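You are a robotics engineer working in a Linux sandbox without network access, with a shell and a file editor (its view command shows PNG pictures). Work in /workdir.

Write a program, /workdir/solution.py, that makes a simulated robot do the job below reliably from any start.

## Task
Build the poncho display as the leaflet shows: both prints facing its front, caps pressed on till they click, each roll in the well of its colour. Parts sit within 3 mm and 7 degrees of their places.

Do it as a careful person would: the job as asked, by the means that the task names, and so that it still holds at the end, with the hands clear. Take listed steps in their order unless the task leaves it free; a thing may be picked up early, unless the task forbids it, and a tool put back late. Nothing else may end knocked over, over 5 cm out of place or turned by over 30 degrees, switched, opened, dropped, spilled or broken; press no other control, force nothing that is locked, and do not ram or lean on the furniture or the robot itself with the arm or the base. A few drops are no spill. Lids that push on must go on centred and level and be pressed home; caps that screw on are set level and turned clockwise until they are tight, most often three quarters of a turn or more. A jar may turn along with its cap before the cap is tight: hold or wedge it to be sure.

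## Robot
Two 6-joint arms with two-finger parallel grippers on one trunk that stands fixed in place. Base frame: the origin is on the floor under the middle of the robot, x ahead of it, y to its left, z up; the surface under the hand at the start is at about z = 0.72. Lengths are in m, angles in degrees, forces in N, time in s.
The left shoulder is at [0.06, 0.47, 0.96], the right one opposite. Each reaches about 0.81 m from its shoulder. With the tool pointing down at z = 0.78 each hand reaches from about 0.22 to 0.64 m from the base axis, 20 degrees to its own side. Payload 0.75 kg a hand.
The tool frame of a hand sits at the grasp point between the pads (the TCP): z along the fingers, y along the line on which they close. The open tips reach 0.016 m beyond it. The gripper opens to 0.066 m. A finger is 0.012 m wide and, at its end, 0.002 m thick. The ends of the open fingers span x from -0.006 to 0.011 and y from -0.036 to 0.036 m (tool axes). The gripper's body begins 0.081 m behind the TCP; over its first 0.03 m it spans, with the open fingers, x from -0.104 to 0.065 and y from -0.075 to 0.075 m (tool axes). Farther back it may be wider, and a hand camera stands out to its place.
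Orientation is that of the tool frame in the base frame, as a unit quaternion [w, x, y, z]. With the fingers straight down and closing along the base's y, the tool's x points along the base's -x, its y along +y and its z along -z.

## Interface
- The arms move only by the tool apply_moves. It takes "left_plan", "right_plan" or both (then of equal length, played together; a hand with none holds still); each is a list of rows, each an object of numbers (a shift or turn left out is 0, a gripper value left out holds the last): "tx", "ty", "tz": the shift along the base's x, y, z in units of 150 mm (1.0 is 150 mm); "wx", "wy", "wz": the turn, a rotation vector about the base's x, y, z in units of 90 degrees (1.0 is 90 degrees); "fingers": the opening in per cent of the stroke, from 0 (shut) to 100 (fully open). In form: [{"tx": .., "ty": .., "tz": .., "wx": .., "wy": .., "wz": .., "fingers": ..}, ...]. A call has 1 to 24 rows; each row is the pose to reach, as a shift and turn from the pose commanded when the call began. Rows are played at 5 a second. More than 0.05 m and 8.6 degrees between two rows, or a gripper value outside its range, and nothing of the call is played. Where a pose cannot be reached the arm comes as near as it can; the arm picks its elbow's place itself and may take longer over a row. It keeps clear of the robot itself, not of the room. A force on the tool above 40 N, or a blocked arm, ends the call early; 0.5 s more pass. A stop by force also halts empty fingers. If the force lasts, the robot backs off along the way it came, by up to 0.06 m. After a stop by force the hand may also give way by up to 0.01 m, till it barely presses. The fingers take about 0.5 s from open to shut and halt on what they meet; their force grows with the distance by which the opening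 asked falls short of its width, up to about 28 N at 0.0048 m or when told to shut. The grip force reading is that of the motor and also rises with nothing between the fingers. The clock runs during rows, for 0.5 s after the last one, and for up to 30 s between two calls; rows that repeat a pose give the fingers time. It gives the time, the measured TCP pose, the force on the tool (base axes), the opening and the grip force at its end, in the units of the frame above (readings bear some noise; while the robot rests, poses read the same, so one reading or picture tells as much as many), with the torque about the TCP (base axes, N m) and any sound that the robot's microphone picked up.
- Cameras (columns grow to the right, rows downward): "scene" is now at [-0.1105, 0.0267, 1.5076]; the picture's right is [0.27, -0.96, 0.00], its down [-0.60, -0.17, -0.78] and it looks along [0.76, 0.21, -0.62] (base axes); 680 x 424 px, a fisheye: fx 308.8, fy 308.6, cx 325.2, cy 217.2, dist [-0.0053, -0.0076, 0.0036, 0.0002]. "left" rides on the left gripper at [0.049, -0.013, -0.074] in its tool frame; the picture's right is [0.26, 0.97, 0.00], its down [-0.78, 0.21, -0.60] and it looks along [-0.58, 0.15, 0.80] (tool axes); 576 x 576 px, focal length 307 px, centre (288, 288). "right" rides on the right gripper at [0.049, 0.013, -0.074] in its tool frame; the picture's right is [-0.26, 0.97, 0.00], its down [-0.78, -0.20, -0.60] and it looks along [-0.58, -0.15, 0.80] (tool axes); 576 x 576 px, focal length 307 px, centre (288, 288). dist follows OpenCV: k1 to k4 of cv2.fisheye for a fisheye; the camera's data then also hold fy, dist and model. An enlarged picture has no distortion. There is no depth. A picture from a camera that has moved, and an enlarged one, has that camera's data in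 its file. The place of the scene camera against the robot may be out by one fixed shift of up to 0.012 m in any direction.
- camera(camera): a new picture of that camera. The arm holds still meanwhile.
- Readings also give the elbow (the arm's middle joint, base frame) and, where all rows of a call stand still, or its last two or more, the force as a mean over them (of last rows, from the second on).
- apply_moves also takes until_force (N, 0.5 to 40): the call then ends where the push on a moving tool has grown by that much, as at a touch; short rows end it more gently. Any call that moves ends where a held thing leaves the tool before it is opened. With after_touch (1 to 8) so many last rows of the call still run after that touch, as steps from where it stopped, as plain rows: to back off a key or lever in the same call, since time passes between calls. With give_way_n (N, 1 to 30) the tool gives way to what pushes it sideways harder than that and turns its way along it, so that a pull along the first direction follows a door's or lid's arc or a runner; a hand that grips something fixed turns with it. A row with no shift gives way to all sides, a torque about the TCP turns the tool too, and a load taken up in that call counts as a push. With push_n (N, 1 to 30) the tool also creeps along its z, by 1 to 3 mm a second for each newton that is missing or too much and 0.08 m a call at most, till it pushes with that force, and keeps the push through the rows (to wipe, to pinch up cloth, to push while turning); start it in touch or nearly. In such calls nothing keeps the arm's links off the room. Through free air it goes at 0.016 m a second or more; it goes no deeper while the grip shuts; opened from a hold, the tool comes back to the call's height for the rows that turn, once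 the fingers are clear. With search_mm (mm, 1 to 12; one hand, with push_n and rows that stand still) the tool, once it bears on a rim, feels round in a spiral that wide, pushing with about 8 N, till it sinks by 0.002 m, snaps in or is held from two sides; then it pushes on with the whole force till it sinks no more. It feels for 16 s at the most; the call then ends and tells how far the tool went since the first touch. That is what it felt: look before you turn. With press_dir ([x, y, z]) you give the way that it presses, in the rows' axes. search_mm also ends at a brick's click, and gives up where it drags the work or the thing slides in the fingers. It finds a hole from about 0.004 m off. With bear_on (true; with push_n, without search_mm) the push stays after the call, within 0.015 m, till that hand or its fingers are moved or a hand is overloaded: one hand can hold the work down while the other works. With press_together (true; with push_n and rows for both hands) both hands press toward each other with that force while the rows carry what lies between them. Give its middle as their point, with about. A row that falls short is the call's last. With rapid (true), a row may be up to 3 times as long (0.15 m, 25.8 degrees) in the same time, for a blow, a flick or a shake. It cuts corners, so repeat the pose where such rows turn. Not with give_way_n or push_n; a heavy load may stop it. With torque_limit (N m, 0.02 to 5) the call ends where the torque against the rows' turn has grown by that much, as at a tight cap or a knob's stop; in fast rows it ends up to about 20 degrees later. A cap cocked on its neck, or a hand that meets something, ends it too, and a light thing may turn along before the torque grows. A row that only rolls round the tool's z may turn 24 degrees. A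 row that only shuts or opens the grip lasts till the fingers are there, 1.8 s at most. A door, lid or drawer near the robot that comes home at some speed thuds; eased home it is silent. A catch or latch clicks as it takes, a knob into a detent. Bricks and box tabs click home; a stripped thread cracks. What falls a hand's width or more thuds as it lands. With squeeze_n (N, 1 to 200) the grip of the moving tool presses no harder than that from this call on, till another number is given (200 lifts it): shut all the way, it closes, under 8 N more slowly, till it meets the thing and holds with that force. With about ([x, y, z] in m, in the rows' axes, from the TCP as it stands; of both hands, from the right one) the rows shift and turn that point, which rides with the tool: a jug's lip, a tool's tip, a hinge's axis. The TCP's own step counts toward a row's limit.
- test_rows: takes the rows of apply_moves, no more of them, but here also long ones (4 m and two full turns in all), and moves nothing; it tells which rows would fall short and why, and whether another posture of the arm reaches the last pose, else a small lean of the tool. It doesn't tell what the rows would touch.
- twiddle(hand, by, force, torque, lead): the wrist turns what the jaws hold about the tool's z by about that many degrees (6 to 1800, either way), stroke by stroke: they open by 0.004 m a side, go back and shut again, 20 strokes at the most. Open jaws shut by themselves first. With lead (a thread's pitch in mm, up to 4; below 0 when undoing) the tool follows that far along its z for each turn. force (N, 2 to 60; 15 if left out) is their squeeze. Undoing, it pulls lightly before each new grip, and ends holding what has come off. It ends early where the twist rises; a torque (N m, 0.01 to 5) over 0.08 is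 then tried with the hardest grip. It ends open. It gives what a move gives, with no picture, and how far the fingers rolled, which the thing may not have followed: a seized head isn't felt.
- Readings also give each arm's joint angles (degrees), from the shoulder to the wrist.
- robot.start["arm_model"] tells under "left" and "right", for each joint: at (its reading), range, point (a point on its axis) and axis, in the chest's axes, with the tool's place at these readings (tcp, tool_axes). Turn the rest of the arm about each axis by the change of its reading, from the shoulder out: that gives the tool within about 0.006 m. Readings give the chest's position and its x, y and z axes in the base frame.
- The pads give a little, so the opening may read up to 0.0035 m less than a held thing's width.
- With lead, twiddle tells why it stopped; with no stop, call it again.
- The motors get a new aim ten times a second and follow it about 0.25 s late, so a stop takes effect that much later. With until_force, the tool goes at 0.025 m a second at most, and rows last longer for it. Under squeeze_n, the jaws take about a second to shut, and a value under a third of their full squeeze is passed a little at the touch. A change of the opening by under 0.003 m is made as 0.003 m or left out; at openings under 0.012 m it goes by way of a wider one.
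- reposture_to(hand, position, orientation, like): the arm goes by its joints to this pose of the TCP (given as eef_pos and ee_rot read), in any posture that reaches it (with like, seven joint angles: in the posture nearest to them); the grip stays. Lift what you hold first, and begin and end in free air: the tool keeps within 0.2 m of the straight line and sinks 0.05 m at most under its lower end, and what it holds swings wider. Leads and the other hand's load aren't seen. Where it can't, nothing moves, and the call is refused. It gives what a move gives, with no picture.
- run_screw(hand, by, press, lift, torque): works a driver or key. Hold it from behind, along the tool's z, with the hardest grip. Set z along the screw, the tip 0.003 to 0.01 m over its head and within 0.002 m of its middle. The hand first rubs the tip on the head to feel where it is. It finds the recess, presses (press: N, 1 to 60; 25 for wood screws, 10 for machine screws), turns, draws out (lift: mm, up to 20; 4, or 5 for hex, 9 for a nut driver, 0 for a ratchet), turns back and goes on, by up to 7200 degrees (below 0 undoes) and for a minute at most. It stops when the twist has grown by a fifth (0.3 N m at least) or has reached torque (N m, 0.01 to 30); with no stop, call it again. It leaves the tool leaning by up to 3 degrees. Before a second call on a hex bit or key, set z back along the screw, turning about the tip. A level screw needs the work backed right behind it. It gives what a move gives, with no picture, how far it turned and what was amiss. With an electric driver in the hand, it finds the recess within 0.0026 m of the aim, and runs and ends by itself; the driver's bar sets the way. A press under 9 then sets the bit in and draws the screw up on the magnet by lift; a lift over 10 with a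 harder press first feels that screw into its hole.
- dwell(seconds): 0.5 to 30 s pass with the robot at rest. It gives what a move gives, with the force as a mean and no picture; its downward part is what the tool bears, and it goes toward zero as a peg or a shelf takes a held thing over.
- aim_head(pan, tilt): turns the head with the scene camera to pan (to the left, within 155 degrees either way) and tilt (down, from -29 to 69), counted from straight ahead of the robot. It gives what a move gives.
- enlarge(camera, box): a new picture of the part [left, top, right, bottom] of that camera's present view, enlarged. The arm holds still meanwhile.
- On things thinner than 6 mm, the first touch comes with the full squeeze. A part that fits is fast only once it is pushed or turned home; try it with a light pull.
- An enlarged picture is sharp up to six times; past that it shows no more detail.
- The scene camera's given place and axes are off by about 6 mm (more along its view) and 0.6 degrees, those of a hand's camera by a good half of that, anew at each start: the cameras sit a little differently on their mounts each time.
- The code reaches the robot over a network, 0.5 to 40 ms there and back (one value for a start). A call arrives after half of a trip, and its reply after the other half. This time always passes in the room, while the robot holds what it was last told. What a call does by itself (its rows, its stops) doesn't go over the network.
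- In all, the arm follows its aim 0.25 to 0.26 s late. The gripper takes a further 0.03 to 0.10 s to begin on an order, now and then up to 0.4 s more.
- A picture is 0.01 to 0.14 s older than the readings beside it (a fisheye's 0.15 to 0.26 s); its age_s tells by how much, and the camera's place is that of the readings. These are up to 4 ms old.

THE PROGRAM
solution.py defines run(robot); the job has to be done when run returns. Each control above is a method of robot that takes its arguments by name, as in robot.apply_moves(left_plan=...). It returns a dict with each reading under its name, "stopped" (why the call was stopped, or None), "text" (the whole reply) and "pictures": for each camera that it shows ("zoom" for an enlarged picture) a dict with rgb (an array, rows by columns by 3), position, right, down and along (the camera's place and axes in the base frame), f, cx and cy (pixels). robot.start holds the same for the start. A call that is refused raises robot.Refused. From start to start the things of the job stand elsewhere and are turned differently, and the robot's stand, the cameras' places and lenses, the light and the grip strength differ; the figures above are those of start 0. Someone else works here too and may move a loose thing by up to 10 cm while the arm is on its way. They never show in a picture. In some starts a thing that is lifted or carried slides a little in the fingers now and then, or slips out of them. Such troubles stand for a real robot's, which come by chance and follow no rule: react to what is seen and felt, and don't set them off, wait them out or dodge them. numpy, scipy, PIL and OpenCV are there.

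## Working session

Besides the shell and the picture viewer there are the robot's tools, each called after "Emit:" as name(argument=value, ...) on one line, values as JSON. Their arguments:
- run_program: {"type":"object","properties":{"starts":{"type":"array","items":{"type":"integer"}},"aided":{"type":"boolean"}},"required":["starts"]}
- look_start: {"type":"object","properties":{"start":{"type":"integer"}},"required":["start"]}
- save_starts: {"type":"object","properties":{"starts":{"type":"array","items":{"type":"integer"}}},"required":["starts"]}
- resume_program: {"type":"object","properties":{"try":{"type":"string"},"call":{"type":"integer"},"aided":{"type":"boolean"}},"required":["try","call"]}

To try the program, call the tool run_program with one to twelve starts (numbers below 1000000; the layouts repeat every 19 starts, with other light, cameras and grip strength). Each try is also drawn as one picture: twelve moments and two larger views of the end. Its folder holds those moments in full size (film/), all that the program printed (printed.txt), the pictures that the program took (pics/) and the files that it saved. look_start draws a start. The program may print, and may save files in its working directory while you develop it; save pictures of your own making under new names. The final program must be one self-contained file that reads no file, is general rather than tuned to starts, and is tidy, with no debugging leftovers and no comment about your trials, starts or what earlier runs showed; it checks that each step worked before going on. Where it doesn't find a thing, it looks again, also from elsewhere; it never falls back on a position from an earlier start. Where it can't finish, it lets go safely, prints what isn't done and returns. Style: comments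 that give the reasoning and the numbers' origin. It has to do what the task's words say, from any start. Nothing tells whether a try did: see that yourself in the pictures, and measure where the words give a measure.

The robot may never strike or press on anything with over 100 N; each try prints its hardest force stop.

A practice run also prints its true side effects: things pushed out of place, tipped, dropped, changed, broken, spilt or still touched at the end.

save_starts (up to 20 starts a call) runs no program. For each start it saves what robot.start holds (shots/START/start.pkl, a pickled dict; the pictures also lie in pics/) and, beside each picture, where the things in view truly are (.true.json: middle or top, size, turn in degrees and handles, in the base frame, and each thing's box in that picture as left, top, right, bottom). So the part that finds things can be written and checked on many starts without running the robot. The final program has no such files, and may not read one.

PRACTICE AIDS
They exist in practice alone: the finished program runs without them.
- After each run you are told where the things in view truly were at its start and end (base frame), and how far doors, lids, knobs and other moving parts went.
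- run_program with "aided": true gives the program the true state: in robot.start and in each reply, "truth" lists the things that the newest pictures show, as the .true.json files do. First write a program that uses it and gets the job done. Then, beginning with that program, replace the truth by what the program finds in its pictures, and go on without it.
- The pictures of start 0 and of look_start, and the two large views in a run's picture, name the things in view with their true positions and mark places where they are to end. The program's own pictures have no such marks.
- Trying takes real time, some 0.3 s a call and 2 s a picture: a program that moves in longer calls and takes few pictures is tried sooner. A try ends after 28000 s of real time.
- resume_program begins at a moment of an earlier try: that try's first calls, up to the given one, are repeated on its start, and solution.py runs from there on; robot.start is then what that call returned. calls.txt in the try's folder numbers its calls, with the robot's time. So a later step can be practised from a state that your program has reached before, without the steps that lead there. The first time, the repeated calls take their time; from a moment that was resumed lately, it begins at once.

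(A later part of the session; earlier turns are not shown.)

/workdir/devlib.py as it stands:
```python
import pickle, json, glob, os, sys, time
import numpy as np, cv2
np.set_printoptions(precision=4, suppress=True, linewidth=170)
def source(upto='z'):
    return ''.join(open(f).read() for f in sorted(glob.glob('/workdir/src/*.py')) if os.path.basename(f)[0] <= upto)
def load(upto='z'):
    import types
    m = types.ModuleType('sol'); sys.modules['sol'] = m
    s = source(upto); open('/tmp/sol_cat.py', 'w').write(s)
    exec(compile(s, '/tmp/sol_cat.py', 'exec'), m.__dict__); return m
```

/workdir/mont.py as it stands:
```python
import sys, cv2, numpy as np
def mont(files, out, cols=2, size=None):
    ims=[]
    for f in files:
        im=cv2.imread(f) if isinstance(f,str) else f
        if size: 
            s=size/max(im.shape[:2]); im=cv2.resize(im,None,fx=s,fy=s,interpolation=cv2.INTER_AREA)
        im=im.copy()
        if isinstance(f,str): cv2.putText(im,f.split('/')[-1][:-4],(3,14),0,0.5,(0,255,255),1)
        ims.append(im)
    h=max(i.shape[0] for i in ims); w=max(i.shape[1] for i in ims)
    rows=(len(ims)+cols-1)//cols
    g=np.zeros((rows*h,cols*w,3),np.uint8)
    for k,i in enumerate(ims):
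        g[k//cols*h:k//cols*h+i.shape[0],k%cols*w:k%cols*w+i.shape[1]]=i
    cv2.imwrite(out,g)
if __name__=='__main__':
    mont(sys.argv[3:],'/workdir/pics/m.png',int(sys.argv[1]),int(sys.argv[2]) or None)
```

```bash
cd /workdir; grep -v "fit v" runs/013_start1/dev.txt | grep -v "\['stops so far: 1'\] None" | cut -c1-330 | sed -n 14,110p
```

```text
[ 41    75s] HOOK right x2 z3 lean22 head0 0.0s cpu
[ 43    83s]    r move 8.2s to [0.279, -0.411, 1.094] err [-3.  -0.6  4.7] dq [-0.18 -1.31  0.09  0.26 -0.09 -0.41] w=66.0 F=[6.8, 2.5, 4.1]
[ 44    87s]    l move 4.2s to [0.499, 0.165, 0.822] err [-0.3 -0.5  0.5] dq [ 0.07 -0.03 -0.06 -0.03  0.1  -0.29] w=0.0 F=[-9.2, 6.8, 3.4]
[ 47    90s]    l move 2.6s to [0.507, 0.165, 0.772] err [-0.6 -1.5 -0.5] dq [ 0.14  0.09 -0.05  0.08 -0.08  0.14] w=0.0 F=[-9.4, 6.4, 3.8]
[ 48    95s]    r move 4.8s to [0.483, -0.084, 0.819] err [-0.3  0.5  1.3] dq [ 0.12 -0.3   0.43 -0.4  -0.46  0.69] w=0.0 F=[2.4, 1.5, 4.8]
[ 51    97s]    r move 2.6s to [0.502, -0.085, 0.772] err [-1.  -1.1 -1.5] dq [-0.01  0.06  0.15  0.1   0.12 -0.49] w=0.0 F=[-10.1, -9.8, 4.2]
[ 52    98s] INSIST left lag 2.7 err [ 1.1  2.4 -6. ] effort [ 0.2 -0.6  0.4 -0.  -0.2 -0. ] F [14.8, -10.3, -5.5] 0.0s cpu
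[ 53    99s] INSIST right lag 3.2 err [ 2.8 -1.6 -3.5] effort [ 0.2 -0.4  0.4 -0.  -0.1  0.2] F [15.0, 13.1, -6.8] 0.0s cpu
[ 54   100s] INSIST left lag 5.6 err [ 2.9  4.8 -0.8] effort [ 0.5 -0.5  0.1  0.   0.1  0.1] F [15.2, -8.9, -5.9] 0.0s cpu
[ 55   101s] INSIST right lag 5.3 err [ 4.5 -2.7  0.7] effort [ 0.5 -0.5  0.5  0.  -0.   0.2] F [14.8, 12.7, -6.6] 0.0s cpu
[ 56   102s] INSIST left lag 8.4 err [6.3 5.5 1.8] effort [ 1.  -0.4  0.   0.3  0.5  0. ] F [15.7, -7.8, -4.7] 0.0s cpu
[ 57   103s] INSIST right lag 5.5 err [ 5.  -2.3  3.5] effort [ 0.8 -0.3  0.5  0.2  0.2  0.1] F [14.3, 11.9, -3.8] 0.0s cpu
[ 58   104s] INSIST left lag 7.9 err [7.  3.7 4.1] effort [ 1.5 -0.2  0.3  0.4  0.4  0. ] F [14.5, -5.9, -2.3] 0.0s cpu
[ 59   105s] INSIST right lag 5.1 err [ 4.9 -1.5  4.6] effort [ 1.1 -0.   0.6  0.3  0.2  0. ] F [13.5, 11.9, -2.0] 0.0s cpu
[ 60   106s] INSIST left lag 2.5 err [2.2 1.1 2.5] effort [ 1.6 -0.1  0.3  0.5  0.4 -0.3] F [14.9, -6.2, -2.1] 0.0s cpu
[ 61   107s] INSIST right lag 3.6 err [ 3.6 -0.1  5.1] effort [1.2 0.2 0.8 0.2 0.1 0.2] F [14.5, 11.0, -0.9] 0.0s cpu
[ 62   108s] INSIST left lag 1.1 err [ 1.1 -0.3  2.1] effort [ 1.7  0.   0.4  0.3  0.4 -0.1] F [14.2, -8.2, -2.0] 0.0s cpu
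[ 63   108s] INSIST right lag 3.4 err [3.3 1.  4.8] effort [1.4 0.5 0.9 0.2 0.2 0.3] F [13.8, 11.7, 0.6] 0.0s cpu
[ 64   109s] INSIST left lag 2.9 err [2.8 0.2 1.9] effort [ 1.8  0.1  0.5  0.3  0.4 -0. ] F [15.7, -7.8, -2.2] 0.0s cpu
[ 65   110s] INSIST right lag 5.1 err [5.1 0.1 4.8] effort [1.6 0.6 1.2 0.2 0.2 0.4] F [13.7, 9.6, 1.0] 0.0s cpu
[ 66   111s] INSIST left lag 2.7 err [2.6 0.6 2. ] effort [ 2.   0.2  0.5  0.4  0.6 -0.1] F [12.6, -3.9, -1.1] 0.0s cpu
[ 67   112s] INSIST right lag 4.1 err [4.1 0.2 4.6] effort [ 1.8  0.9  1.1  0.7  0.5 -0. ] F [14.8, 10.1, 4.6] 0.0s cpu
[ 68   113s] INSIST left lag 1.9 err [-0.8 -1.7  1.8] effort [ 1.8  0.3  0.6  0.3  0.4 -0. ] F [-2.1, 8.6, 6.5] 0.0s cpu
[ 69   114s] INSIST right lag 3.7 err [3.7 0.2 4.3] effort [1.9 1.1 1.3 0.9 0.3 0. ] F [4.3, -4.4, 13.7] 0.0s cpu
[ 70   115s] INSIST left lag 2.1 err [-0.5 -2.   1.3] effort [ 1.7  0.4  0.7  0.4  0.4 -0.1] F [8.7, -1.9, 9.9] 0.0s cpu
[ 71   116s] INSIST right lag 3.8 err [3.7 0.2 4.2] effort [2.1 1.2 1.5 0.9 0.3 0.2] F [8.6, 1.9, 17.2] 0.0s cpu
[ 72   117s] INSIST left lag 2.0 err [-0.4 -1.9  0.8] effort [ 1.6  0.4  0.6  0.5  0.5 -0.3] F [10.9, -5.0, 10.8] 0.0s cpu
[ 73   118s] INSIST right lag 3.5 err [3.5 0.2 4.1] effort [2.3 1.5 1.6 0.9 0.5 0.4] F [13.5, 7.0, 18.0] 0.0s cpu
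[ 74   119s] INSIST left lag 2.1 err [-0.6 -2.   0.7] effort [ 1.4  0.4  0.7  0.6  0.5 -0.4] F [-1.9, 6.9, 6.4] 0.0s cpu
[ 75   120s] INSIST right lag 3.3 err [3.3 0.2 4.2] effort [2.4 1.7 1.6 1.  0.6 0.3] F [9.0, -1.1, 18.1] 0.0s cpu
[ 76   121s] INSIST left lag 2.0 err [-0.5 -1.9  0.3] effort [ 1.3  0.4  0.7  0.5  0.6 -0.3] F [9.9, -5.2, 8.9] 0.0s cpu
[ 77   122s] INSIST right lag 3.2 err [3.2 0.3 4.2] effort [2.6 2.  1.6 1.1 0.8 0.3] F [9.6, 1.2, 19.6] 0.0s cpu
[ 78   122s] INSIST left lag 1.9 err [-0.5 -1.9  0.3] effort [ 1.2  0.5  0.7  0.5  0.8 -0.4] F [8.8, -4.9, 6.8] 0.0s cpu
[ 79   124s] INSIST right lag 3.0 err [3.  0.3 4.1] effort [ 2.7  2.2  1.6  1.4  0.9 -0. ] F [7.5, -3.3, 22.7] 0.0s cpu
[ 80   124s] INSIST left lag 2.1 err [-0.9 -1.9  0.4] effort [ 1.1  0.5  0.7  0.5  0.8 -0.4] F [6.4, -2.6, 4.7] 0.0s cpu
[ 81   125s] INSIST right lag 2.9 err [2.8 0.5 4.4] effort [ 2.8  2.4  1.7  1.5  0.8 -0.1] F [8.9, 0.3, 23.8] 0.0s cpu
[ 83   127s] INSIST left lag 4.5 err [2.7 3.6 0.5] effort [ 1.4  0.4  0.9  0.5  0.5 -0.3] F [10.7, -4.1, 8.5] 0.0s cpu
[ 84   128s] INSIST right lag 5.5 err [3.  4.6 4.1] effort [ 2.7  2.4  2.3  1.5  0.6 -0.4] F [19.0, 12.0, 16.5] 0.0s cpu
[ 85   128s] INSIST left lag 9.1 err [ 5.1  7.5 -0.3] effort [2.  0.4 0.9 0.6 0.3 0.1] F [10.6, -0.8, 10.8] 0.0s cpu
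[ 86   129s] INSIST right lag 6.3 err [0.4 6.2 3.8] effort [ 2.7  2.4  2.3  1.5  0.6 -0.4] F [20.8, 17.2, 15.5] 0.0s cpu
[ 87   130s] INSIST left lag 5.1 err [ 2.4  4.5 -1.4] effort [2.3 0.4 0.9 0.5 0.2 0.4] F [6.4, 3.0, 10.6] 0.0s cpu
[ 88   131s] INSIST right lag 6.1 err [-0.   6.1  3.6] effort [ 2.7  2.4  2.3  1.5  0.6 -0.4] F [14.0, 7.0, 23.8] 0.0s cpu
[ 89   132s] INSIST left lag 5.0 err [ 2.2  4.4 -1.2] effort [2.6 0.3 0.8 0.6 0.1 0.5] F [7.1, 2.2, -0.4] 0.0s cpu
[ 90   133s] INSIST right lag 6.2 err [-0.3  6.2  3.6] effort [ 2.7  2.4  2.3  1.5  0.6 -0.4] F [12.9, 6.3, 23.5] 0.0s cpu
[ 91   134s] INSIST left lag 4.8 err [ 2.   4.4 -1.2] effort [2.9 0.3 0.7 0.7 0.  0.5] F [10.5, 0.8, 0.8] 0.0s cpu
[ 92   135s] INSIST right lag 6.0 err [-0.5  5.9  3.7] effort [ 2.7  2.4  2.3  1.5  0.6 -0.4] F [13.1, 6.5, 23.5] 0.0s cpu
[ 93   136s] INSIST left lag 4.5 err [ 1.8  4.1 -1.1] effort [ 3.2  0.2  0.6  0.8 -0.   0.6] F [6.7, 5.0, -1.1] 0.0s cpu
[ 94   137s] INSIST right lag 5.9 err [-0.6  5.8  3.7] effort [ 2.7  2.4  2.3  1.5  0.6 -0.4] F [13.7, 6.7, 25.0] 0.0s cpu
[ 95   138s] INSIST left lag 4.2 err [ 1.3  4.  -1.1] effort [ 3.4  0.2  0.6  0.8 -0.1  0.7] F [0.7, 11.8, -1.9] 0.0s cpu
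[ 96   139s] INSIST right lag 5.8 err [-0.8  5.8  3.6] effort [ 2.7  2.4  2.3  1.5  0.6 -0.4] F [12.7, 6.0, 24.9] 0.0s cpu
[ 97   140s] INSIST left lag 4.0 err [ 1.1  3.8 -1.2] effort [ 3.7  0.2  0.4  0.9 -0.2  0.7] F [10.8, 3.0, 2.9] 0.0s cpu
[ 98   141s] INSIST right lag 5.6 err [-0.7  5.6  3.7] effort [ 2.7  2.4  2.3  1.5  0.6 -0.4] F [12.3, 7.0, 25.7] 0.0s cpu
[ 99   142s] INSIST left lag 3.9 err [ 1.   3.8 -1.1] effort [ 3.9  0.2  0.3  0.9 -0.2  0.7] F [2.9, 11.4, -2.4] 0.0s cpu
[100   142s] INSIST right lag 5.6 err [-0.9  5.5  3.7] effort [ 2.7  2.4  2.3  1.5  0.6 -0.4] F [12.2, 6.4, 25.6] 0.0s cpu
[101   143s] INSIST left lag 3.7 err [ 0.7  3.7 -1.1] effort [ 4.1  0.2  0.1  0.9 -0.3  0.7] F [0.1, 14.4, -1.3] 0.0s cpu
[102   144s] INSIST right lag 5.4 err [-1.   5.3  3.7] effort [ 2.7  2.4  2.3  1.5  0.6 -0.4] F [11.7, 5.2, 25.2] 0.0s cpu
[103   145s] INSIST left lag 3.3 err [ 0.4  3.3 -1.2] effort [ 4.3  0.2  0.   0.9 -0.3  0.7] F [5.7, 10.0, 1.3] 0.0s cpu
[104   146s] INSIST right lag 5.2 err [-1.1  5.1  3.6] effort [ 2.7  2.4  2.3  1.5  0.6 -0.4] F [12.4, 5.3, 25.5] 0.0s cpu
[106   147s] INSIST left lag 8.5 err [ 1.8  8.3 -1.3] effort [ 4.7  0.3 -0.3  1.  -0.5  0.8] F [-4.4, 22.9, 7.0] 0.0s cpu
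[107   148s] INSIST right lag 11.3 err [-5.  10.1  3.3] effort [ 2.7  2.4  2.3  1.5  0.6 -0.4] F [15.6, 15.2, 26.2] 0.0s cpu
[108   149s] INSIST left lag 8.3 err [ 2.2  8.  -1. ] effort [ 5.2  0.3 -0.4  1.1 -0.9  0.9] F [-9.3, 28.0, 11.3] 0.0s cpu
[109   150s] INSIST right lag 11.0 err [-4.9  9.9  3.2] effort [ 2.7  2.4  2.3  1.5  0.6 -0.4] F [14.3, 12.4, 26.2] 0.0s cpu
[110   151s] INSIST left lag 8.0 err [ 2.1  7.7 -1.2] effort [ 5.6  0.2 -0.5  1.2 -1.4  1. ] F [-11.6, 30.9, 14.8] 0.0s cpu
[111   152s] INSIST right lag 10.8 err [-4.9  9.6  3.1] effort [ 2.7  2.4  2.3  1.5  0.6 -0.4] F [12.8, 10.8, 26.6] 0.0s cpu
[112   153s] INSIST left lag 7.3 err [ 2.2  6.9 -1.2] effort [ 6.   0.2 -0.6  1.4 -1.8  1.1] F [2.3, 20.3, 9.1] 0.0s cpu
[113   154s] INSIST right lag 10.2 err [-5.   8.9  3.1] effort [ 2.7  2.4  2.3  1.5  0.6 -0.4] F [12.9, 9.8, 29.1] 0.0s cpu
[114   155s] INSIST left lag 4.2 err [ 2.7  3.1 -1. ] effort [ 6.3  0.2 -0.7  1.4 -1.6  1.3] F [0.7, 21.9, 3.7] 0.0s cpu
[115   156s] INSIST right lag 8.4 err [-5.8  6.1  2. ] effort [ 2.7  2.4  2.3  1.5  0.6 -0.4] F [12.1, 9.4, 28.2] 0.0s cpu
[116   157s] INSIST left lag 4.0 err [ 2.7  2.9 -0.9] effort [ 6.6  0.2 -0.8  1.5 -1.3  1.4] F [2.0, 22.5, 0.6] 0.0s cpu
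[117   158s] INSIST right lag 8.3 err [-5.9  5.9  2.1] effort [ 2.1  2.6  2.3  1.5  0.4 -0.6] F [9.9, 5.4, 28.6] 0.0s cpu
[118   159s] INSIST left lag 3.7 err [ 2.6  2.7 -0.9] effort [ 6.8  0.2 -1.   1.6 -1.1  1.5] F [-0.5, 24.3, -2.5] 0.0s cpu
[119   160s] INSIST right lag 8.3 err [-6.   5.7  2.1] effort [ 2.1  2.6  2.3  1.5  0.4 -0.6] F [5.5, 2.4, 32.2] 0.0s cpu
[120   160s] INSIST left lag 2.9 err [ 1.6  2.4 -0.8] effort [ 7.   0.1 -1.   1.7 -1.   1.3] F [-3.0, 27.5, -3.4] 0.0s cpu
[121   161s] INSIST right lag 8.1 err [-6.1  5.3  1.7] effort [ 2.1  2.6  2.3  1.5  0.4 -0.6] F [1.7, -1.5, 32.3] 0.0s cpu
[122   162s] INSIST left lag 2.5 err [ 1.1  2.2 -0.8] effort [ 7.1  0.1 -1.1  1.7 -1.   1.2] F [-0.9, 25.8, -1.4] 0.0s cpu
[123   163s] INSIST right lag 8.0 err [-6.1  5.2  1.6] effort [ 2.1  2.6  2.3  1.5  0.4 -0.6] F [1.3, -2.9, 30.8] 0.0s cpu
[124   164s]    text: apply_moves ['stops so far: 1', 'stopped in row 2 (left hand): the arm was blocked (hand on something outside); the commanded pose is now the measured one'] 
[124   164s] INSIST left lag 3.1 err [ 1.3  2.8 -0.7] effort [ 7.3  0.1 -1.1  1.7 -1.   1.3] F [3.4, -3.2, 1.5] 0.0s cpu
[125   165s] INSIST right lag 8.8 err [-6.   6.4  2.7] effort [ 2.1  2.6  2.3  1.5  0.4 -0.6] F [0.8, 1.1, -0.6] 0.0s cpu
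[129   170s]    l move 2.2s to [0.412, 0.137, 0.821] err [ 2.3 -3.6  4.9] dq [ 0.2  -0.28 -0.49 -0.34 -0.1   0.68] w=0.0 F=[9.5, -7.6, -4.8]
[130   172s]    r move 2.2s to [0.407, -0.102, 0.847] err [24.6 12.5 34.1] dq [-1.14 -1.08 -4.26 -0.75  0.36  0.5 ] w=0.0 F=[8.0, 9.5, -6.3]
[131   172s] PLINTH [0.435, 0.023] -92.60104157671445 -> [0.436, 0.023] -91.02936994203539
[131   172s] CHECKPOINT step1 cpu 30
[131   172s] STEP 1 post [0]
[131   172s] LEG post cost 4.3 right rest [x-0 z70 lean49 head-90] -> [x0 z70 lean60 head90] 0.5s cpu
[132   177s]    l move 5.1s to [0.279, 0.411, 1.094] err [ 1.9 -5.1 12.2] dq [ 0.37 -0.33 -1.93  0.85  0.31  0.58] w=0.0 F=[7.1, -1.1, 4.5]
[134   185s]    r move 7.7s to [0.516, -0.296, 0.832] err [24.6  7.5 35.3] dq [ -0.19   2.4  -11.06  -1.86   9.16   9.89] w=46.2 F=[-13.3, -0.7, 2.2]
[137   188s]    r move 2.7s to [0.515, -0.261, 0.799] err [26.6  5.8 40.8] dq [ -0.79   1.15 -10.17  -2.44   8.79   9.87] w=45.9 F=[-9.7, -2.9, 5.1]
[138   189s] GRIP right 0 -> 0.0 0.0s cpu
[139   190s] GRIP right 46 -> 45.6 0.0s cpu
[140   192s]    r move 2.1s to [0.514, -0.299, 0.832] err [25.3 10.3 32.6] dq [  0.13   2.94 -11.41  -1.61   9.1    9.04] w=46.2 F=[16.0, 0.9, -5.1]
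[140   192s] TROUBLE ^^^^^^^^^^^^^^^^^^^^^^^^^
  File "solution.py", line 1843, in fit_into_plinth
    chosen = inverse(plinth.world()) @ self.bring(part, goal)
                                       ~~~~~~~~~~^^^^^^^^^^^^
  File "solution.py", line 1618, in bring
    self.take(leg.arm, part, leg.grip)
```

```bash
cd /workdir; grep -v "fit v" runs/013_start13/dev.txt | grep -v "\['stops so far: 1'\] None" | cut -c1-330 | sed -n 14,85p
```

```text
[ 40    76s] HOOK right x2 z3 lean10 head0 0.0s cpu
[ 41    80s]    r move 4.3s to [0.279, -0.411, 1.094] err [-2.8 -1.3  3.6] dq [-0.24 -0.97  0.01  0.12  0.2  -0.13] w=65.9 F=[4.6, 0.7, 2.5]
[ 42    84s]    l move 4.4s to [0.437, 0.116, 0.822] err [ 1.8 -0.4  1. ] dq [-0.1   0.09 -0.36 -0.03  0.11 -0.1 ] w=0.0 F=[-8.3, 9.3, 2.0]
[ 45    87s]    l move 2.5s to [0.446, 0.116, 0.773] err [-0.2 -0.4 -0.4] dq [ 0.05 -0.    0.12 -0.02 -0.25  0.19] w=0.0 F=[-8.0, 7.9, 3.8]
[ 46    91s]    r move 4.3s to [0.436, -0.134, 0.821] err [0.4 0.9 0.9] dq [ 0.15 -0.01 -0.15 -0.33  0.05  0.49] w=0.0 F=[1.3, 1.7, 3.8]
[ 49    94s]    r move 2.8s to [0.444, -0.134, 0.773] err [-0.1  1.2  0.6] dq [ 0.1   0.06 -0.28  0.06  0.27 -0.23] w=0.0 F=[-8.3, -6.5, 4.2]
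[ 50    95s] INSIST left lag 0.5 err [ 0.2  0.4 -5.1] effort [ 0.  -0.5  0.3  0.  -0.1 -0.1] F [12.0, -12.6, -7.0] 0.0s cpu
[ 51    96s] INSIST right lag 0.6 err [-0.1  0.6 -4.2] effort [-0.  -0.4  0.2 -0.1 -0.   0.1] F [9.1, 9.2, -4.0] 0.0s cpu
[ 52    96s] INSIST left lag 3.1 err [2.9 1.1 1.4] effort [ 0.2 -0.4  0.3  0.1  0.  -0.2] F [11.8, -10.5, -5.8] 0.0s cpu
[ 53    97s] INSIST right lag 7.0 err [ 5.7 -4.2 -3.1] effort [ 0.5 -0.8  0.5 -0.2  0.   0.3] F [13.5, 10.9, -6.2] 0.0s cpu
[ 54    98s] INSIST left lag 4.4 err [4.3 0.7 2.9] effort [ 0.4 -0.3  0.4  0.3  0.2 -0.3] F [10.5, -8.8, -4.9] 0.0s cpu
[ 55    99s] INSIST right lag 7.3 err [ 5.2 -5.1  0.3] effort [ 0.9 -0.7  0.4  0.1  0.3  0.1] F [14.4, 10.4, -5.7] 0.0s cpu
[ 56   100s] INSIST left lag 3.3 err [3.2 1.  2.4] effort [ 0.6 -0.1  0.4  0.3  0.4 -0.2] F [7.8, -3.5, 2.5] 0.0s cpu
[ 57   101s] INSIST right lag 4.9 err [ 2.7 -4.1  1.5] effort [ 1.3 -0.6  0.4  0.   0.   0.3] F [-4.6, -10.0, 1.1] 0.0s cpu
[ 58   102s] INSIST left lag 2.2 err [1.8 1.3 1.9] effort [ 0.8  0.   0.4  0.2  0.3 -0.3] F [-1.4, 6.8, 3.5] 0.0s cpu
[ 59   103s] INSIST right lag 3.6 err [ 2.4 -2.7  1.7] effort [ 1.5 -0.5  0.4 -0.1 -0.2  0.6] F [-4.2, -9.7, 3.6] 0.0s cpu
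[ 60   104s] INSIST left lag 2.3 err [2.  1.1 1.7] effort [ 0.9  0.1  0.4  0.3  0.2 -0.2] F [5.6, -1.3, 7.9] 0.0s cpu
[ 61   105s] INSIST right lag 2.4 err [2.4 0.2 1.8] effort [ 1.6 -0.3  0.4  0.2  0.1  0.2] F [4.9, 0.0, 2.8] 0.0s cpu
[ 63   106s] INSIST left lag 2.9 err [ 0.2 -2.9  1.6] effort [ 0.8  0.2  0.5  0.4  0.4 -0.3] F [12.4, -11.6, -1.4] 0.0s cpu
[ 64   107s] INSIST right lag 5.6 err [ 4.8 -2.8  2.6] effort [ 2.  -0.1  0.3  0.2  0.2  0.4] F [13.0, 5.3, -2.8] 0.0s cpu
[ 65   108s] INSIST left lag 1.8 err [ 0.6 -1.8  2.2] effort [ 0.7  0.3  0.6  0.3  0.4 -0.1] F [11.5, -11.3, -1.3] 0.0s cpu
[ 66   109s] INSIST right lag 7.0 err [ 6.  -3.5  2.5] effort [2.4 0.  0.3 0.5 0.3 0.3] F [8.8, 1.0, 3.8] 0.0s cpu
[ 67   110s] INSIST left lag 1.4 err [ 0.2 -1.4  2. ] effort [ 0.7  0.4  0.6  0.2  0.4 -0.3] F [5.0, -1.8, 8.9] 0.0s cpu
[ 68   110s] INSIST right lag 6.5 err [ 5.6 -3.4  2.7] effort [2.7 0.2 0.3 0.8 0.4 0.2] F [7.7, -2.5, 4.9] 0.0s cpu
[ 69   111s] INSIST left lag 1.4 err [ 0.1 -1.4  2.1] effort [ 0.6  0.6  0.7  0.4  0.4 -0.5] F [5.6, -5.1, 11.3] 0.0s cpu
[ 70   112s] INSIST right lag 5.1 err [ 4.2 -2.9  2.5] effort [3.  0.3 0.4 0.9 0.3 0.2] F [5.6, -6.5, 5.5] 0.0s cpu
[ 71   113s] INSIST left lag 1.5 err [-0.  -1.5  1.9] effort [ 0.6  0.7  0.7  0.2  0.4 -0.3] F [2.3, -1.7, 10.6] 0.0s cpu
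[ 72   114s] INSIST right lag 4.8 err [ 3.9 -2.8  2.5] effort [3.3 0.5 0.5 1.  0.1 0.3] F [8.0, -3.9, 12.1] 0.0s cpu
[ 73   115s] INSIST left lag 1.4 err [-0.1 -1.4  1.8] effort [ 0.5  0.8  0.7  0.3  0.4 -0.4] F [3.7, -2.2, 12.5] 0.0s cpu
[ 74   116s] INSIST right lag 4.7 err [ 4.  -2.5  2.3] effort [3.6 0.6 0.5 1.  0.1 0.3] F [8.1, -5.0, 12.9] 0.0s cpu
[ 75   117s] INSIST left lag 1.4 err [-0.1 -1.4  1.7] effort [ 0.4  0.9  0.7  0.2  0.4 -0.3] F [1.1, 1.0, 12.5] 0.0s cpu
[ 76   118s] INSIST right lag 4.5 err [ 3.9 -2.4  2.2] effort [3.9 0.7 0.5 1.1 0.1 0.2] F [6.1, -8.5, 11.7] 0.0s cpu
[ 77   119s] INSIST left lag 1.3 err [-0.  -1.2  1.7] effort [ 0.4  1.   0.8  0.1  0.4 -0.3] F [1.2, 0.3, 15.2] 0.0s cpu
[ 78   120s] INSIST right lag 4.4 err [ 3.7 -2.4  2. ] effort [4.2 0.9 0.5 1.1 0.1 0.3] F [8.4, -8.1, 13.2] 0.0s cpu
[ 79   121s] INSIST left lag 1.3 err [-0.  -1.3  1.7] effort [ 0.3  1.1  0.8  0.1  0.3 -0.3] F [4.1, -5.0, 15.2] 0.0s cpu
[ 80   122s] INSIST right lag 4.3 err [ 3.6 -2.3  1.9] effort [4.5 1.  0.5 1.2 0.1 0.3] F [10.0, -7.0, 16.0] 0.0s cpu
[ 81   122s] INSIST left lag 1.4 err [-0.1 -1.4  1.4] effort [ 0.2  1.2  0.7  0.2  0.6 -0.4] F [4.8, -6.1, 17.0] 0.0s cpu
[ 82   123s] INSIST right lag 4.2 err [ 3.6 -2.1  1.8] effort [4.8 1.1 0.6 1.2 0.1 0.3] F [10.1, -6.6, 15.8] 0.0s cpu
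[ 83   124s] INSIST left lag 1.4 err [-0.2 -1.4  1.2] effort [ 0.2  1.2  1.   0.1  0.3 -0.4] F [-3.1, 4.1, 14.7] 0.0s cpu
[ 84   125s] INSIST right lag 4.1 err [ 3.6 -1.9  1.7] effort [5.  1.2 0.7 1.3 0.  0.4] F [6.8, -12.6, 15.6] 0.0s cpu
[ 86   127s] INSIST left lag 7.0 err [-2.5 -6.5  1.3] effort [-0.2  1.3  1.   0.   0.7 -0.5] F [12.6, -16.0, 3.6] 0.0s cpu
[ 87   128s] INSIST right lag 7.7 err [ 4.3 -6.4  1.2] effort [ 5.5  1.2  0.7  1.4 -0.4  0.7] F [1.4, -21.3, 19.9] 0.0s cpu
[ 88   128s] INSIST left lag 6.2 err [-2.8 -5.6  1.1] effort [-0.6  1.4  1.  -0.   0.9 -0.7] F [0.9, -5.4, 12.3] 0.0s cpu
[ 89   129s] INSIST right lag 6.1 err [ 3.6 -4.9  1.1] effort [ 5.9  1.3  0.7  1.4 -0.6  0.9] F [4.3, -16.9, 24.8] 0.0s cpu
[ 90   130s] INSIST left lag 5.5 err [-3.  -4.7  0.8] effort [-1.   1.4  1.1 -0.1  0.9 -1. ] F [-1.6, -3.2, 14.3] 0.0s cpu
[ 91   131s] INSIST right lag 5.8 err [ 3.5 -4.5  1.1] effort [ 6.3  1.4  0.7  1.5 -0.9  1.1] F [0.4, -23.5, 24.2] 0.0s cpu
[ 92   132s] INSIST left lag 5.5 err [-3.2 -4.5  0.8] effort [-1.4  1.4  1.2 -0.1  0.9 -1.2] F [4.6, -11.9, 14.4] 0.0s cpu
[ 93   133s] INSIST right lag 5.8 err [ 3.8 -4.4  1.3] effort [ 6.6  1.5  0.8  1.5 -1.2  1.3] F [9.7, -15.3, 27.6] 0.0s cpu
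[ 94   134s] INSIST left lag 5.2 err [-3.  -4.2  0.6] effort [-1.7  1.4  1.2 -0.1  0.9 -1.4] F [5.1, -14.0, 17.2] 0.0s cpu
[ 95   135s] INSIST right lag 5.8 err [ 3.8 -4.3  1.3] effort [ 7.   1.6  0.6  1.7 -1.1  1.4] F [12.5, -14.9, 28.2] 0.0s cpu
[ 96   136s] INSIST left lag 5.0 err [-3.2 -3.9  0.6] effort [-2.1  1.5  1.2 -0.1  1.  -1.6] F [5.5, -14.0, 18.6] 0.0s cpu
[ 97   137s]    text: apply_moves ['stops so far: 1', 'stopped in row 2 (right hand): the arm was blocked (hand on something outside); the commanded pose is now the measured one'] 
[ 97   137s] INSIST right lag 5.6 err [ 3.5 -4.3  1.2] effort [ 7.3  1.7  0.6  1.8 -1.3  1.5] F [2.9, 3.1, 3.2] 0.0s cpu
[ 98   138s] INSIST left lag 4.1 err [-1.7 -3.7  1.9] effort [-2.4  1.6  1.2 -0.1  1.  -1.5] F [-6.2, 5.7, 0.3] 0.0s cpu
[ 99   139s] INSIST right lag 28.8 err [-18.1  22.4   0.8] effort [ 5.6  1.8  0.6  1.3 -0.4  0.1] F [0.3, -13.1, 9.3] 0.0s cpu
[100   140s] INSIST left lag 0.8 err [ 0.1 -0.8  1.9] effort [-2.4  1.7  1.3 -0.2  0.9 -1.9] F [-1.4, 1.7, 0.7] 0.0s cpu
[101   141s] INSIST right lag 31.0 err [-20.   23.8   1. ] effort [ 3.6  1.8  0.6  0.8  0.3 -0.5] F [-0.2, -6.8, 7.1] 0.0s cpu
[102   142s] INSIST left lag 0.7 err [ 0.4 -0.5  1.6] effort [-2.4  1.7  1.4 -0.2  0.7 -1.9] F [-3.5, 3.4, 3.6] 0.0s cpu
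[103   142s] INSIST right lag 30.9 err [-20.   23.7   0.9] effort [ 1.7  1.8  0.7  0.5  0.9 -0.9] F [4.9, 6.9, 7.0] 0.0s cpu
[104   143s] INSIST left lag 0.8 err [ 0.5 -0.6  1.4] effort [-2.4  1.8  1.4 -0.2  0.7 -1.9] F [-1.3, 0.2, 4.3] 0.0s cpu
[105   144s] INSIST right lag 21.6 err [-18.3  11.4  -5.7] effort [ 0.3  1.5  0.6  0.1  0.8 -0.5] F [0.9, 5.4, 7.3] 0.0s cpu
[109   149s]    l move 2.1s to [0.403, 0.134, 0.827] err [ -4.5 -26.9  15.6] dq [ 2.45 -0.53 -2.16  0.05 -0.47  2.28] w=0.0 F=[2.1, -2.6, -6.4]
[110   151s]    r move 2.1s to [0.379, -0.097, 0.818] err [3.3 2.3 2.8] dq [-0.15  0.05 -0.66  0.03  0.02  0.01] w=0.0 F=[6.8, 7.0, -5.7]
[111   151s] PLINTH [0.415, 0.017] -95.44520670521057 -> [0.43, 0.001] -90.52634221212936
[111   151s] CHECKPOINT step1 cpu 31
[111   151s] STEP 1 post [0]
[111   151s] LEG post cost 4.4 right rest [x0 z70 lean60 head-90] -> [x0 z70 lean49 head90] 0.6s cpu
[112   156s]    l move 5.3s to [0.279, 0.411, 1.094] err [ -3.5 -29.5  26.2] dq [ 5.   -0.56 -4.23  2.63  0.91  5.31] w=0.0 F=[6.1, -2.3, 4.3]
[114   165s]    r move 8.6s to [0.482, -0.353, 0.824] err [5.1 2.7 9.5] dq [ 0.37 -0.24 -1.82 -0.58  1.54  1.92] w=45.8 F=[-9.8, 0.9, 4.3]
[117   167s]    r move 2.6s to [0.48, -0.307, 0.799] err [7.  1.6 8. ] dq [ 0.06  0.16 -2.23 -0.8   1.65  2.34] w=45.8 F=[-6.5, -1.2, 5.4]
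[118   168s] GRIP right 0 -> 21.4 0.0s cpu
[119   170s]    r move 1.9s to [0.485, -0.303, 0.837] err [0.9 1.4 3.3] dq [ 0.06  0.45 -1.37 -0.72  1.6   1.94] w=21.1 F=[3.1, 0.3, -8.2]
```

```bash
cd /workdir; grep -n "PLINTH \[" runs/013_start1/dev.txt runs/013_start13/dev.txt runs/013_start18/dev.txt; awk '/STEP 1/,0' runs/013_start18/dev.txt | grep -v "\['stops so far: 1'\] None" | cut -c1-200 | head -90
```

```text
runs/013_start1/dev.txt:70:[ 41    75s] PLINTH [0.515, 0.04] -91.01246129051364 -> [0.437, 0.024] -91.04804901456218
runs/013_start1/dev.txt:166:[131   172s] PLINTH [0.435, 0.023] -92.60104157671445 -> [0.436, 0.023] -91.02936994203539
runs/013_start13/dev.txt:72:[ 40    76s] PLINTH [0.455, -0.009] -90.56685505282768 -> [0.43, 0.001] -90.53439255129558
runs/013_start13/dev.txt:157:[111   151s] PLINTH [0.415, 0.017] -95.44520670521057 -> [0.43, 0.001] -90.52634221212936
runs/013_start18/dev.txt:70:[ 41    80s] PLINTH [0.594, -0.078] -93.89717175957178 -> [0.478, -0.076] -90.04232133933058
runs/013_start18/dev.txt:120:[ 89   132s] PLINTH [0.535, -0.062] -88.52396969568557 -> [0.478, -0.076] -90.14928655370177
runs/013_start18/dev.txt:174:[142   194s] PLINTH [0.473, -0.073] -90.23282133418698 -> [0.477, -0.076] -90.14401981148956
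[142   194s] STEP 1 post [0]
[142   194s] LEG post cost 4.5 right rest [x0 z70 lean49 head-90] -> [x0 z90 lean37 head90] 0.9s cpu
[143   200s]    l move 6.1s to [0.279, 0.411, 1.094] err [-2.3  0.1  3.5] dq [-0.03 -0.92  0.02  0.16 -0.    0.33] w=0.0 F=[7.3, -2.6, 4.5]
[145   208s]    r move 7.9s to [0.561, -0.449, 0.832] err [ 0.3 -0.5  0.3] dq [ 0.02 -0.   -0.2  -0.27  0.07  0.21] w=45.5 F=[-15.2, 4.8, 2.9]
[147   208s]    fit v40 s post n=201 share=0.91 d=[ 0.9  1.1 -0.1  0.   0.1  0. ] 0.3s
[147   208s]    fit v39 r post n=163 share=0.86 d=[ 0.3 -1.9  0.8 -0.   0.2 -0.4] 0.3s
[148   211s]    r move 2.9s to [0.561, -0.412, 0.799] err [0.2 0.2 0.2] dq [ 0.05 -0.11  0.1  -0.04 -0.19 -0.5 ] w=45.5 F=[1.8, -1.4, 3.7]
[149   212s] GRIP right 0 -> 20.9 0.0s cpu
[150   214s]    r move 2.0s to [0.56, -0.411, 0.827] err [-2.4 -0.2 -9.1] dq [ 0.1   1.08 -0.33 -0.7   0.06  0.33] w=20.9 F=[14.1, -2.0, -8.0]
[152   214s]    fit v42 s post n=186 share=0.88 d=[-1.4  0.5  0.2  0.2  0.7  0.3] 0.3s
[152   214s]    fit v41 r post n=55 share=0.80 d=[ 1.2 -0.1  0.1 -0.1 -0.5  0.7] 0.1s
[153   220s]    r move 5.9s to [0.461, 0.002, 0.852] err [-1.4  0.  -2.6] dq [ 0.03  0.26  0.01  0.09  0.23 -0.26] w=20.9 F=[-0.7, -1.8, 4.5]
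[155   220s]    fit v44 s post n=137 share=0.91 d=[ 0.   0.6 -0.1 -0.2 -0.   0.1] 0.2s
[155   220s]    fit v43 r post n=56 share=0.74 d=[ 0.1 -0.2  0.1 -0.  -0.1  0.2] 0.1s
[155   220s]    fit v44 s plinth n=381 share=0.95 d=[-0.1 -0.   0.  -0.   0.   0. ] 0.1s
[155   220s]    fit v43 r plinth n=117 share=0.96 d=[ 0.4  0.9  0.1  0.2 -0.1 -0.1] 0.1s
[156   222s]    r move 2.9s to [0.462, 0.003, 0.812] err [0.7 1.3 5. ] dq [-0.04 -0.3  -0.25  0.13  0.36  0.05] w=20.9 F=[-9.9, -8.6, 8.2]
[157   224s] GRIP right 46 -> 46.0 0.0s cpu
[158   226s]    r move 2.2s to [0.462, -0.034, 0.846] err [-1.6 -1.  -9. ] dq [ 0.08  0.84 -0.03 -0.38 -0.12  0.08] w=46.0 F=[11.5, 10.4, -8.1]
[160   226s]    fit v46 s post n=203 share=0.92 d=[-0.4 -1.2  1.4 -0.  -0.5 -0.6] 0.2s
[160   226s]    fit v45 r post n=160 share=0.73 d=[-1.4 -0.2  0.8  0.   0.6 -0.7] 0.2s
[160   226s] LEG post cost 0.3 left home [x0 z90 lean37 head90] 0.2s cpu
[161   231s]    r move 5.4s to [0.279, -0.411, 1.094] err [-0.9 -0.8  2. ] dq [ 0.01 -0.55  0.03 -0.17 -0.08  0.43] w=46.0 F=[7.9, 3.1, 4.1]
[162   236s]    l move 4.6s to [0.463, 0.033, 0.879] err [0.9 1.6 0.2] dq [-0.01 -0.36  0.52 -0.41 -0.62  0.36] w=46.0 F=[-10.6, 8.5, 1.8]
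[164   236s]    fit v48 s post n=203 share=0.89 d=[ 0.1  0.   0.   0.  -0.   0.4] 0.2s
[164   236s]    fit v47 l post n=202 share=0.80 d=[ 0.3  0.2  0.  -0.1 -0.4  0. ] 0.2s
[165   238s]    l move 2.7s to [0.463, 0.002, 0.839] err [-0.1  0.8 -0.8] dq [-0.06 -0.07  0.3   0.17 -0.2   0.11] w=46.0 F=[-11.2, 10.8, 3.0]
[166   240s] GRIP left 0 -> 21.1 0.0s cpu
[167   242s]    l move 1.9s to [0.463, 0.002, 0.869] err [ -2.2   2.5 -13. ] dq [ 0.05  1.05  0.15 -0.54  0.12  0.26] w=21.1 F=[2.5, -0.8, -8.3]
[169   242s]    fit v50 s post n=126 share=0.92 d=[ 0.9  0.2  0.  -0.  -0.6  0.1] 0.8s
[169   242s]    fit v49 l post n=58 share=0.79 d=[-1.1 -0.1  0.6 -0.   0.6 -0.2] 0.2s
[170   248s]    l move 6.7s to [0.524, 0.067, 0.873] err [-0.3 -1.3 -0.9] dq [ 0.13  0.16 -0.07 -0.23 -0.13  0.13] w=21.1 F=[0.6, 0.9, 2.9]
[171   251s]    l move 3.0s to [0.537, 0.08, 0.867] err [-0.3  2.1 -8. ] dq [-0.07  0.74 -0.01 -0.19  0.14  0.12] w=21.1 F=[2.2, -2.4, 0.2]
[173   251s]    fit v51 l post n=61 share=0.74 d=[ 0.1 -1.2  0.1 -0.5  0.1  0.8] 0.1s
[173   251s]    fit v52 s post n=44 share=0.90 d=[-0.3  0.6  1.2  0.2 -0.  -0. ] 0.1s
[173   251s]    fit v52 s plinth n=233 share=0.96 d=[-0.1  0.   0.  -0.1  0.  -0. ] 0.0s
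[173   251s]    fit v51 l plinth n=16 share=0.98 d=[-0.1 -0.5 -0.3 -0.   0.   0. ] 0.0s
[175   261s] HEIGHT_OVER post -14.5 rel [ -1.1   0.9 -14.6  -0.2  -0.1   0.3] 0.0s cpu
[176   262s]    l move 1.4s to [0.524, 0.068, 0.837] err [1.1 0.9 2.7] dq [-0.13 -0.25 -0.06  0.13  0.17 -0.12] w=21.1 F=[-4.1, 3.6, 6.9]
[176   262s] HEIGHT_OVER post 0.8 rel [-0.7  1.2  0.7  0.1 -0.1  0.2] 0.0s cpu
[176   262s] HEIGHT_OVER post 0.8 rel [-0.7  1.2  0.7  0.1 -0.1  0.2] 0.0s cpu
[177   263s] GRIP left 46 -> 46.2 0.0s cpu
[178   265s]    l move 2.1s to [0.493, 0.068, 0.875] err [-0.9  1.8 -9.7] dq [-0.11  1.01 -0.3   0.67  0.41 -0.27] w=46.2 F=[10.6, -13.4, -5.9]
[180   265s]    fit v54 s plinth n=258 share=0.95 d=[ 0.1 -0.2 -0.2 -0.   0.  -0. ] 0.0s
[180   265s]    fit v53 l plinth n=42 share=0.97 d=[-0.2 -0.6 -0.5 -0.1  0.1 -0. ] 0.1s
[180   265s]    fit v53 l post n=160 share=0.91 d=[ 0.2 -0.2  0.2 -0.   0.2 -0.2] 0.5s
[180   265s]    fit v54 s post n=0 share=0.00 d=[0. 0. 0. 0. 0. 0.] 0.0s
[180   265s] LEFT post [ 0.2 -0.1  0.2 -0.   0.2 -0.2]
[180   265s] CHECKPOINT step2 cpu 40
[180   265s] STEP 2 post [1]
[180   265s] LEG post cost 0.2 right home [x0 z70 lean60 head-90] 0.1s cpu
[181   271s]    l move 5.7s to [0.279, 0.411, 1.094] err [-1.8 -0.1  2. ] dq [ 0.17 -0.49 -0.03 -0.03  0.19  0.02] w=46.2 F=[6.7, -2.9, 3.2]
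[182   277s]    r move 5.7s to [0.476, -0.454, 0.824] err [ 0.4 -1.2  0.8] dq [-0.06 -0.25 -0.03 -0.28 -0.17  0.1 ] w=46.0 F=[-9.4, 3.4, 4.8]
[184   277s]    fit v56 s post n=202 share=0.91 d=[ 0.8  1.  -0.1  0.1  0.1 -0. ] 0.2s
[184   277s]    fit v55 r post n=160 share=0.87 d=[-0.8 -0.4 -0.2  0.2  0.2 -0.6] 0.1s
[185   279s]    r move 2.6s to [0.476, -0.412, 0.799] err [ 0.8 -0.5  0.5] dq [-0.05  0.08 -0.25 -0.03  0.19  0.17] w=46.0 F=[4.4, -1.1, 3.2]
[186   280s] GRIP right 0 -> 20.9 0.0s cpu
[187   282s]    r move 1.9s to [0.477, -0.412, 0.829] err [-1.7 -0.6 -6.4] dq [ 0.05  0.73 -0.19 -0.67 -0.31 -0.01] w=20.9 F=[11.9, -2.4, -10.2]
[189   282s]    fit v58 s post n=185 share=0.37 d=[-0.  -8.8  0.4 -8.5  0.2  1.3] 0.6s
[189   282s]    fit v57 r post n=47 share=0.86 d=[ 0.3  3.6  1.  -2.8 -1.3  0.3] 0.5s
[191   293s]    r move 10.8s to [0.53, -0.212, 0.852] err [1.2 2.1 5.9] dq [ 0.2  -0.39 -0.25 -0.09  0.4  -0.27] w=20.9 F=[2.1, 0.6, 8.9]
[192   296s]    r move 2.8s to [0.52, -0.202, 0.848] err [1.2 7.  8.4] dq [ 0.48 -0.43 -0.58 -0.47  0.33 -0.14] w=20.9 F=[-5.9, -3.7, 9.9]
[194   296s]    fit v59 r post n=46 share=0.82 d=[-0.6  2.4  0.8  1.7  0.5 -0.1] 0.2s
[194   296s]    fit v60 s post n=0 share=0.00 d=[0. 0. 0. 0. 0. 0.] 0.0s
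[194   296s]    fit v60 s plinth n=170 share=0.96 d=[ 0.1 -0.1 -0.   0.  -0.  -0. ] 0.0s
[194   296s]    fit v59 r plinth n=0 share=0.00 d=[0. 0. 0. 0. 0. 0.] 0.0s
[196   305s] HEIGHT_OVER post 15.8 rel [  2.9 -15.7  15.   -3.   -1.2  -0.7] 0.0s cpu
[196   305s] HEIGHT_OVER post 15.8 rel [  2.9 -15.7  15.   -3.   -1.2  -0.7] 0.0s cpu
[197   306s]    r move 1.1s to [0.542, -0.21, 0.849] err [ 3.5 -0.4  3.7] dq [-0.15 -0.02 -0.72  0.8   0.22 -0.87] w=20.9 F=[-6.2, -6.6, 8.3]
[198   309s]    r move 2.8s to [0.521, -0.202, 0.847] err [1.3 4.4 4.9] dq [ 0.27 -0.2  -0.58  0.06  0.1  -0.35] w=20.9 F=[-6.4, -6.2, 11.8]
[200   309s]    fit v61 r post n=45 share=0.88 d=[ 0.6  1.6 -0.   0.9  0.  -1.1] 0.3s
[200   309s]    fit v62 s post n=0 share=0.00 d=[0. 0. 0. 0. 0. 0.] 0.1s
[200   309s]    fit v62 s plinth n=191 share=0.95 d=[ 0.  -0.1 -0.1  0.  -0.   0. ] 0.1s
[200   309s]    fit v61 r plinth n=0 share=0.00 d=[0. 0. 0. 0. 0. 0.] 0.0s
[202   319s] HEIGHT_OVER post 12.8 rel [  2.7 -14.2  12.1  -2.7  -0.9  -0.6] 0.0s cpu
[202   319s] HEIGHT_OVER post 12.8 rel [  2.7 -14.2  12.1  -2.7  -0.9  -0.6] 0.0s cpu
[203   320s]    r move 1.0s to [0.541, -0.21, 0.849] err [ 1.7 -0.3  1. ] dq [-0.16  0.06 -0.18 -0.34  0.04  0.18] w=20.9 F=[-6.7, -5.8, 9.0]
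[204   325s]    r move 4.7s to [0.539, -0.203, 0.845] err [ 3.4 -1.2 -0.3] dq [-0.37  0.35 -0.61  0.29 -0.05 -0.67] w=20.9 F=[-6.3, -5.1, 6.7]
[206   325s]    fit v63 r post n=43 share=0.63 d=[-1.4  1.1 -0.3  0.4  0.8 -0.1] 0.2s
[206   325s]    fit v64 s post n=0 share=0.00 d=[0. 0. 0. 0. 0. 0.] 0.0s
[206   325s]    fit v64 s plinth n=236 share=0.96 d=[-0.  0.  0. -0. -0.  0.] 0.1s
[206   325s]    fit v63 r plinth n=15 share=1.00 d=[ 0.  -0.3 -0.4 -0.1  0.   0. ] 0.0s
[208   325s]    fit v65 r post n=39 share=0.97 d=[-1.7  8.4  1.2  7.9  1.2 -2.4] 0.5s
[208   325s]    fit v66 s post n=0 share=0.00 d=[0. 0. 0. 0. 0. 0.] 0.0s
[208   325s]    fit v66 s plinth n=236 share=0.96 d=[-0.  0. -0. -0. -0.  0.] 0.1s
[208   325s]    fit v65 r plinth n=14 share=1.00 d=[ 0.  -0.5 -0.4 -0.1 -0.   0. ] 0.1s
[210   325s]    fit v67 r post n=40 share=0.97 d=[-1.5  8.8  8.2 11.2  1.1 -2.6] 1.1s
[210   325s]    fit v68 s post n=0 share=0.00 d=[0. 0. 0. 0. 0. 0.] 0.0s
[210   325s]    fit v68 s plinth n=236 share=0.96 d=[-0.  0. -0. -0. -0.  0.] 0.1s
[210   325s]    fit v67 r plinth n=14 share=1.00 d=[ 0.1 -0.5 -0.5 -0.1 -0.   0. ] 0.1s
```

```bash
cd /workdir; python3 rep.py 013_start18 3 440 55 57 58 59 60 65
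```

```text
(no output)
```

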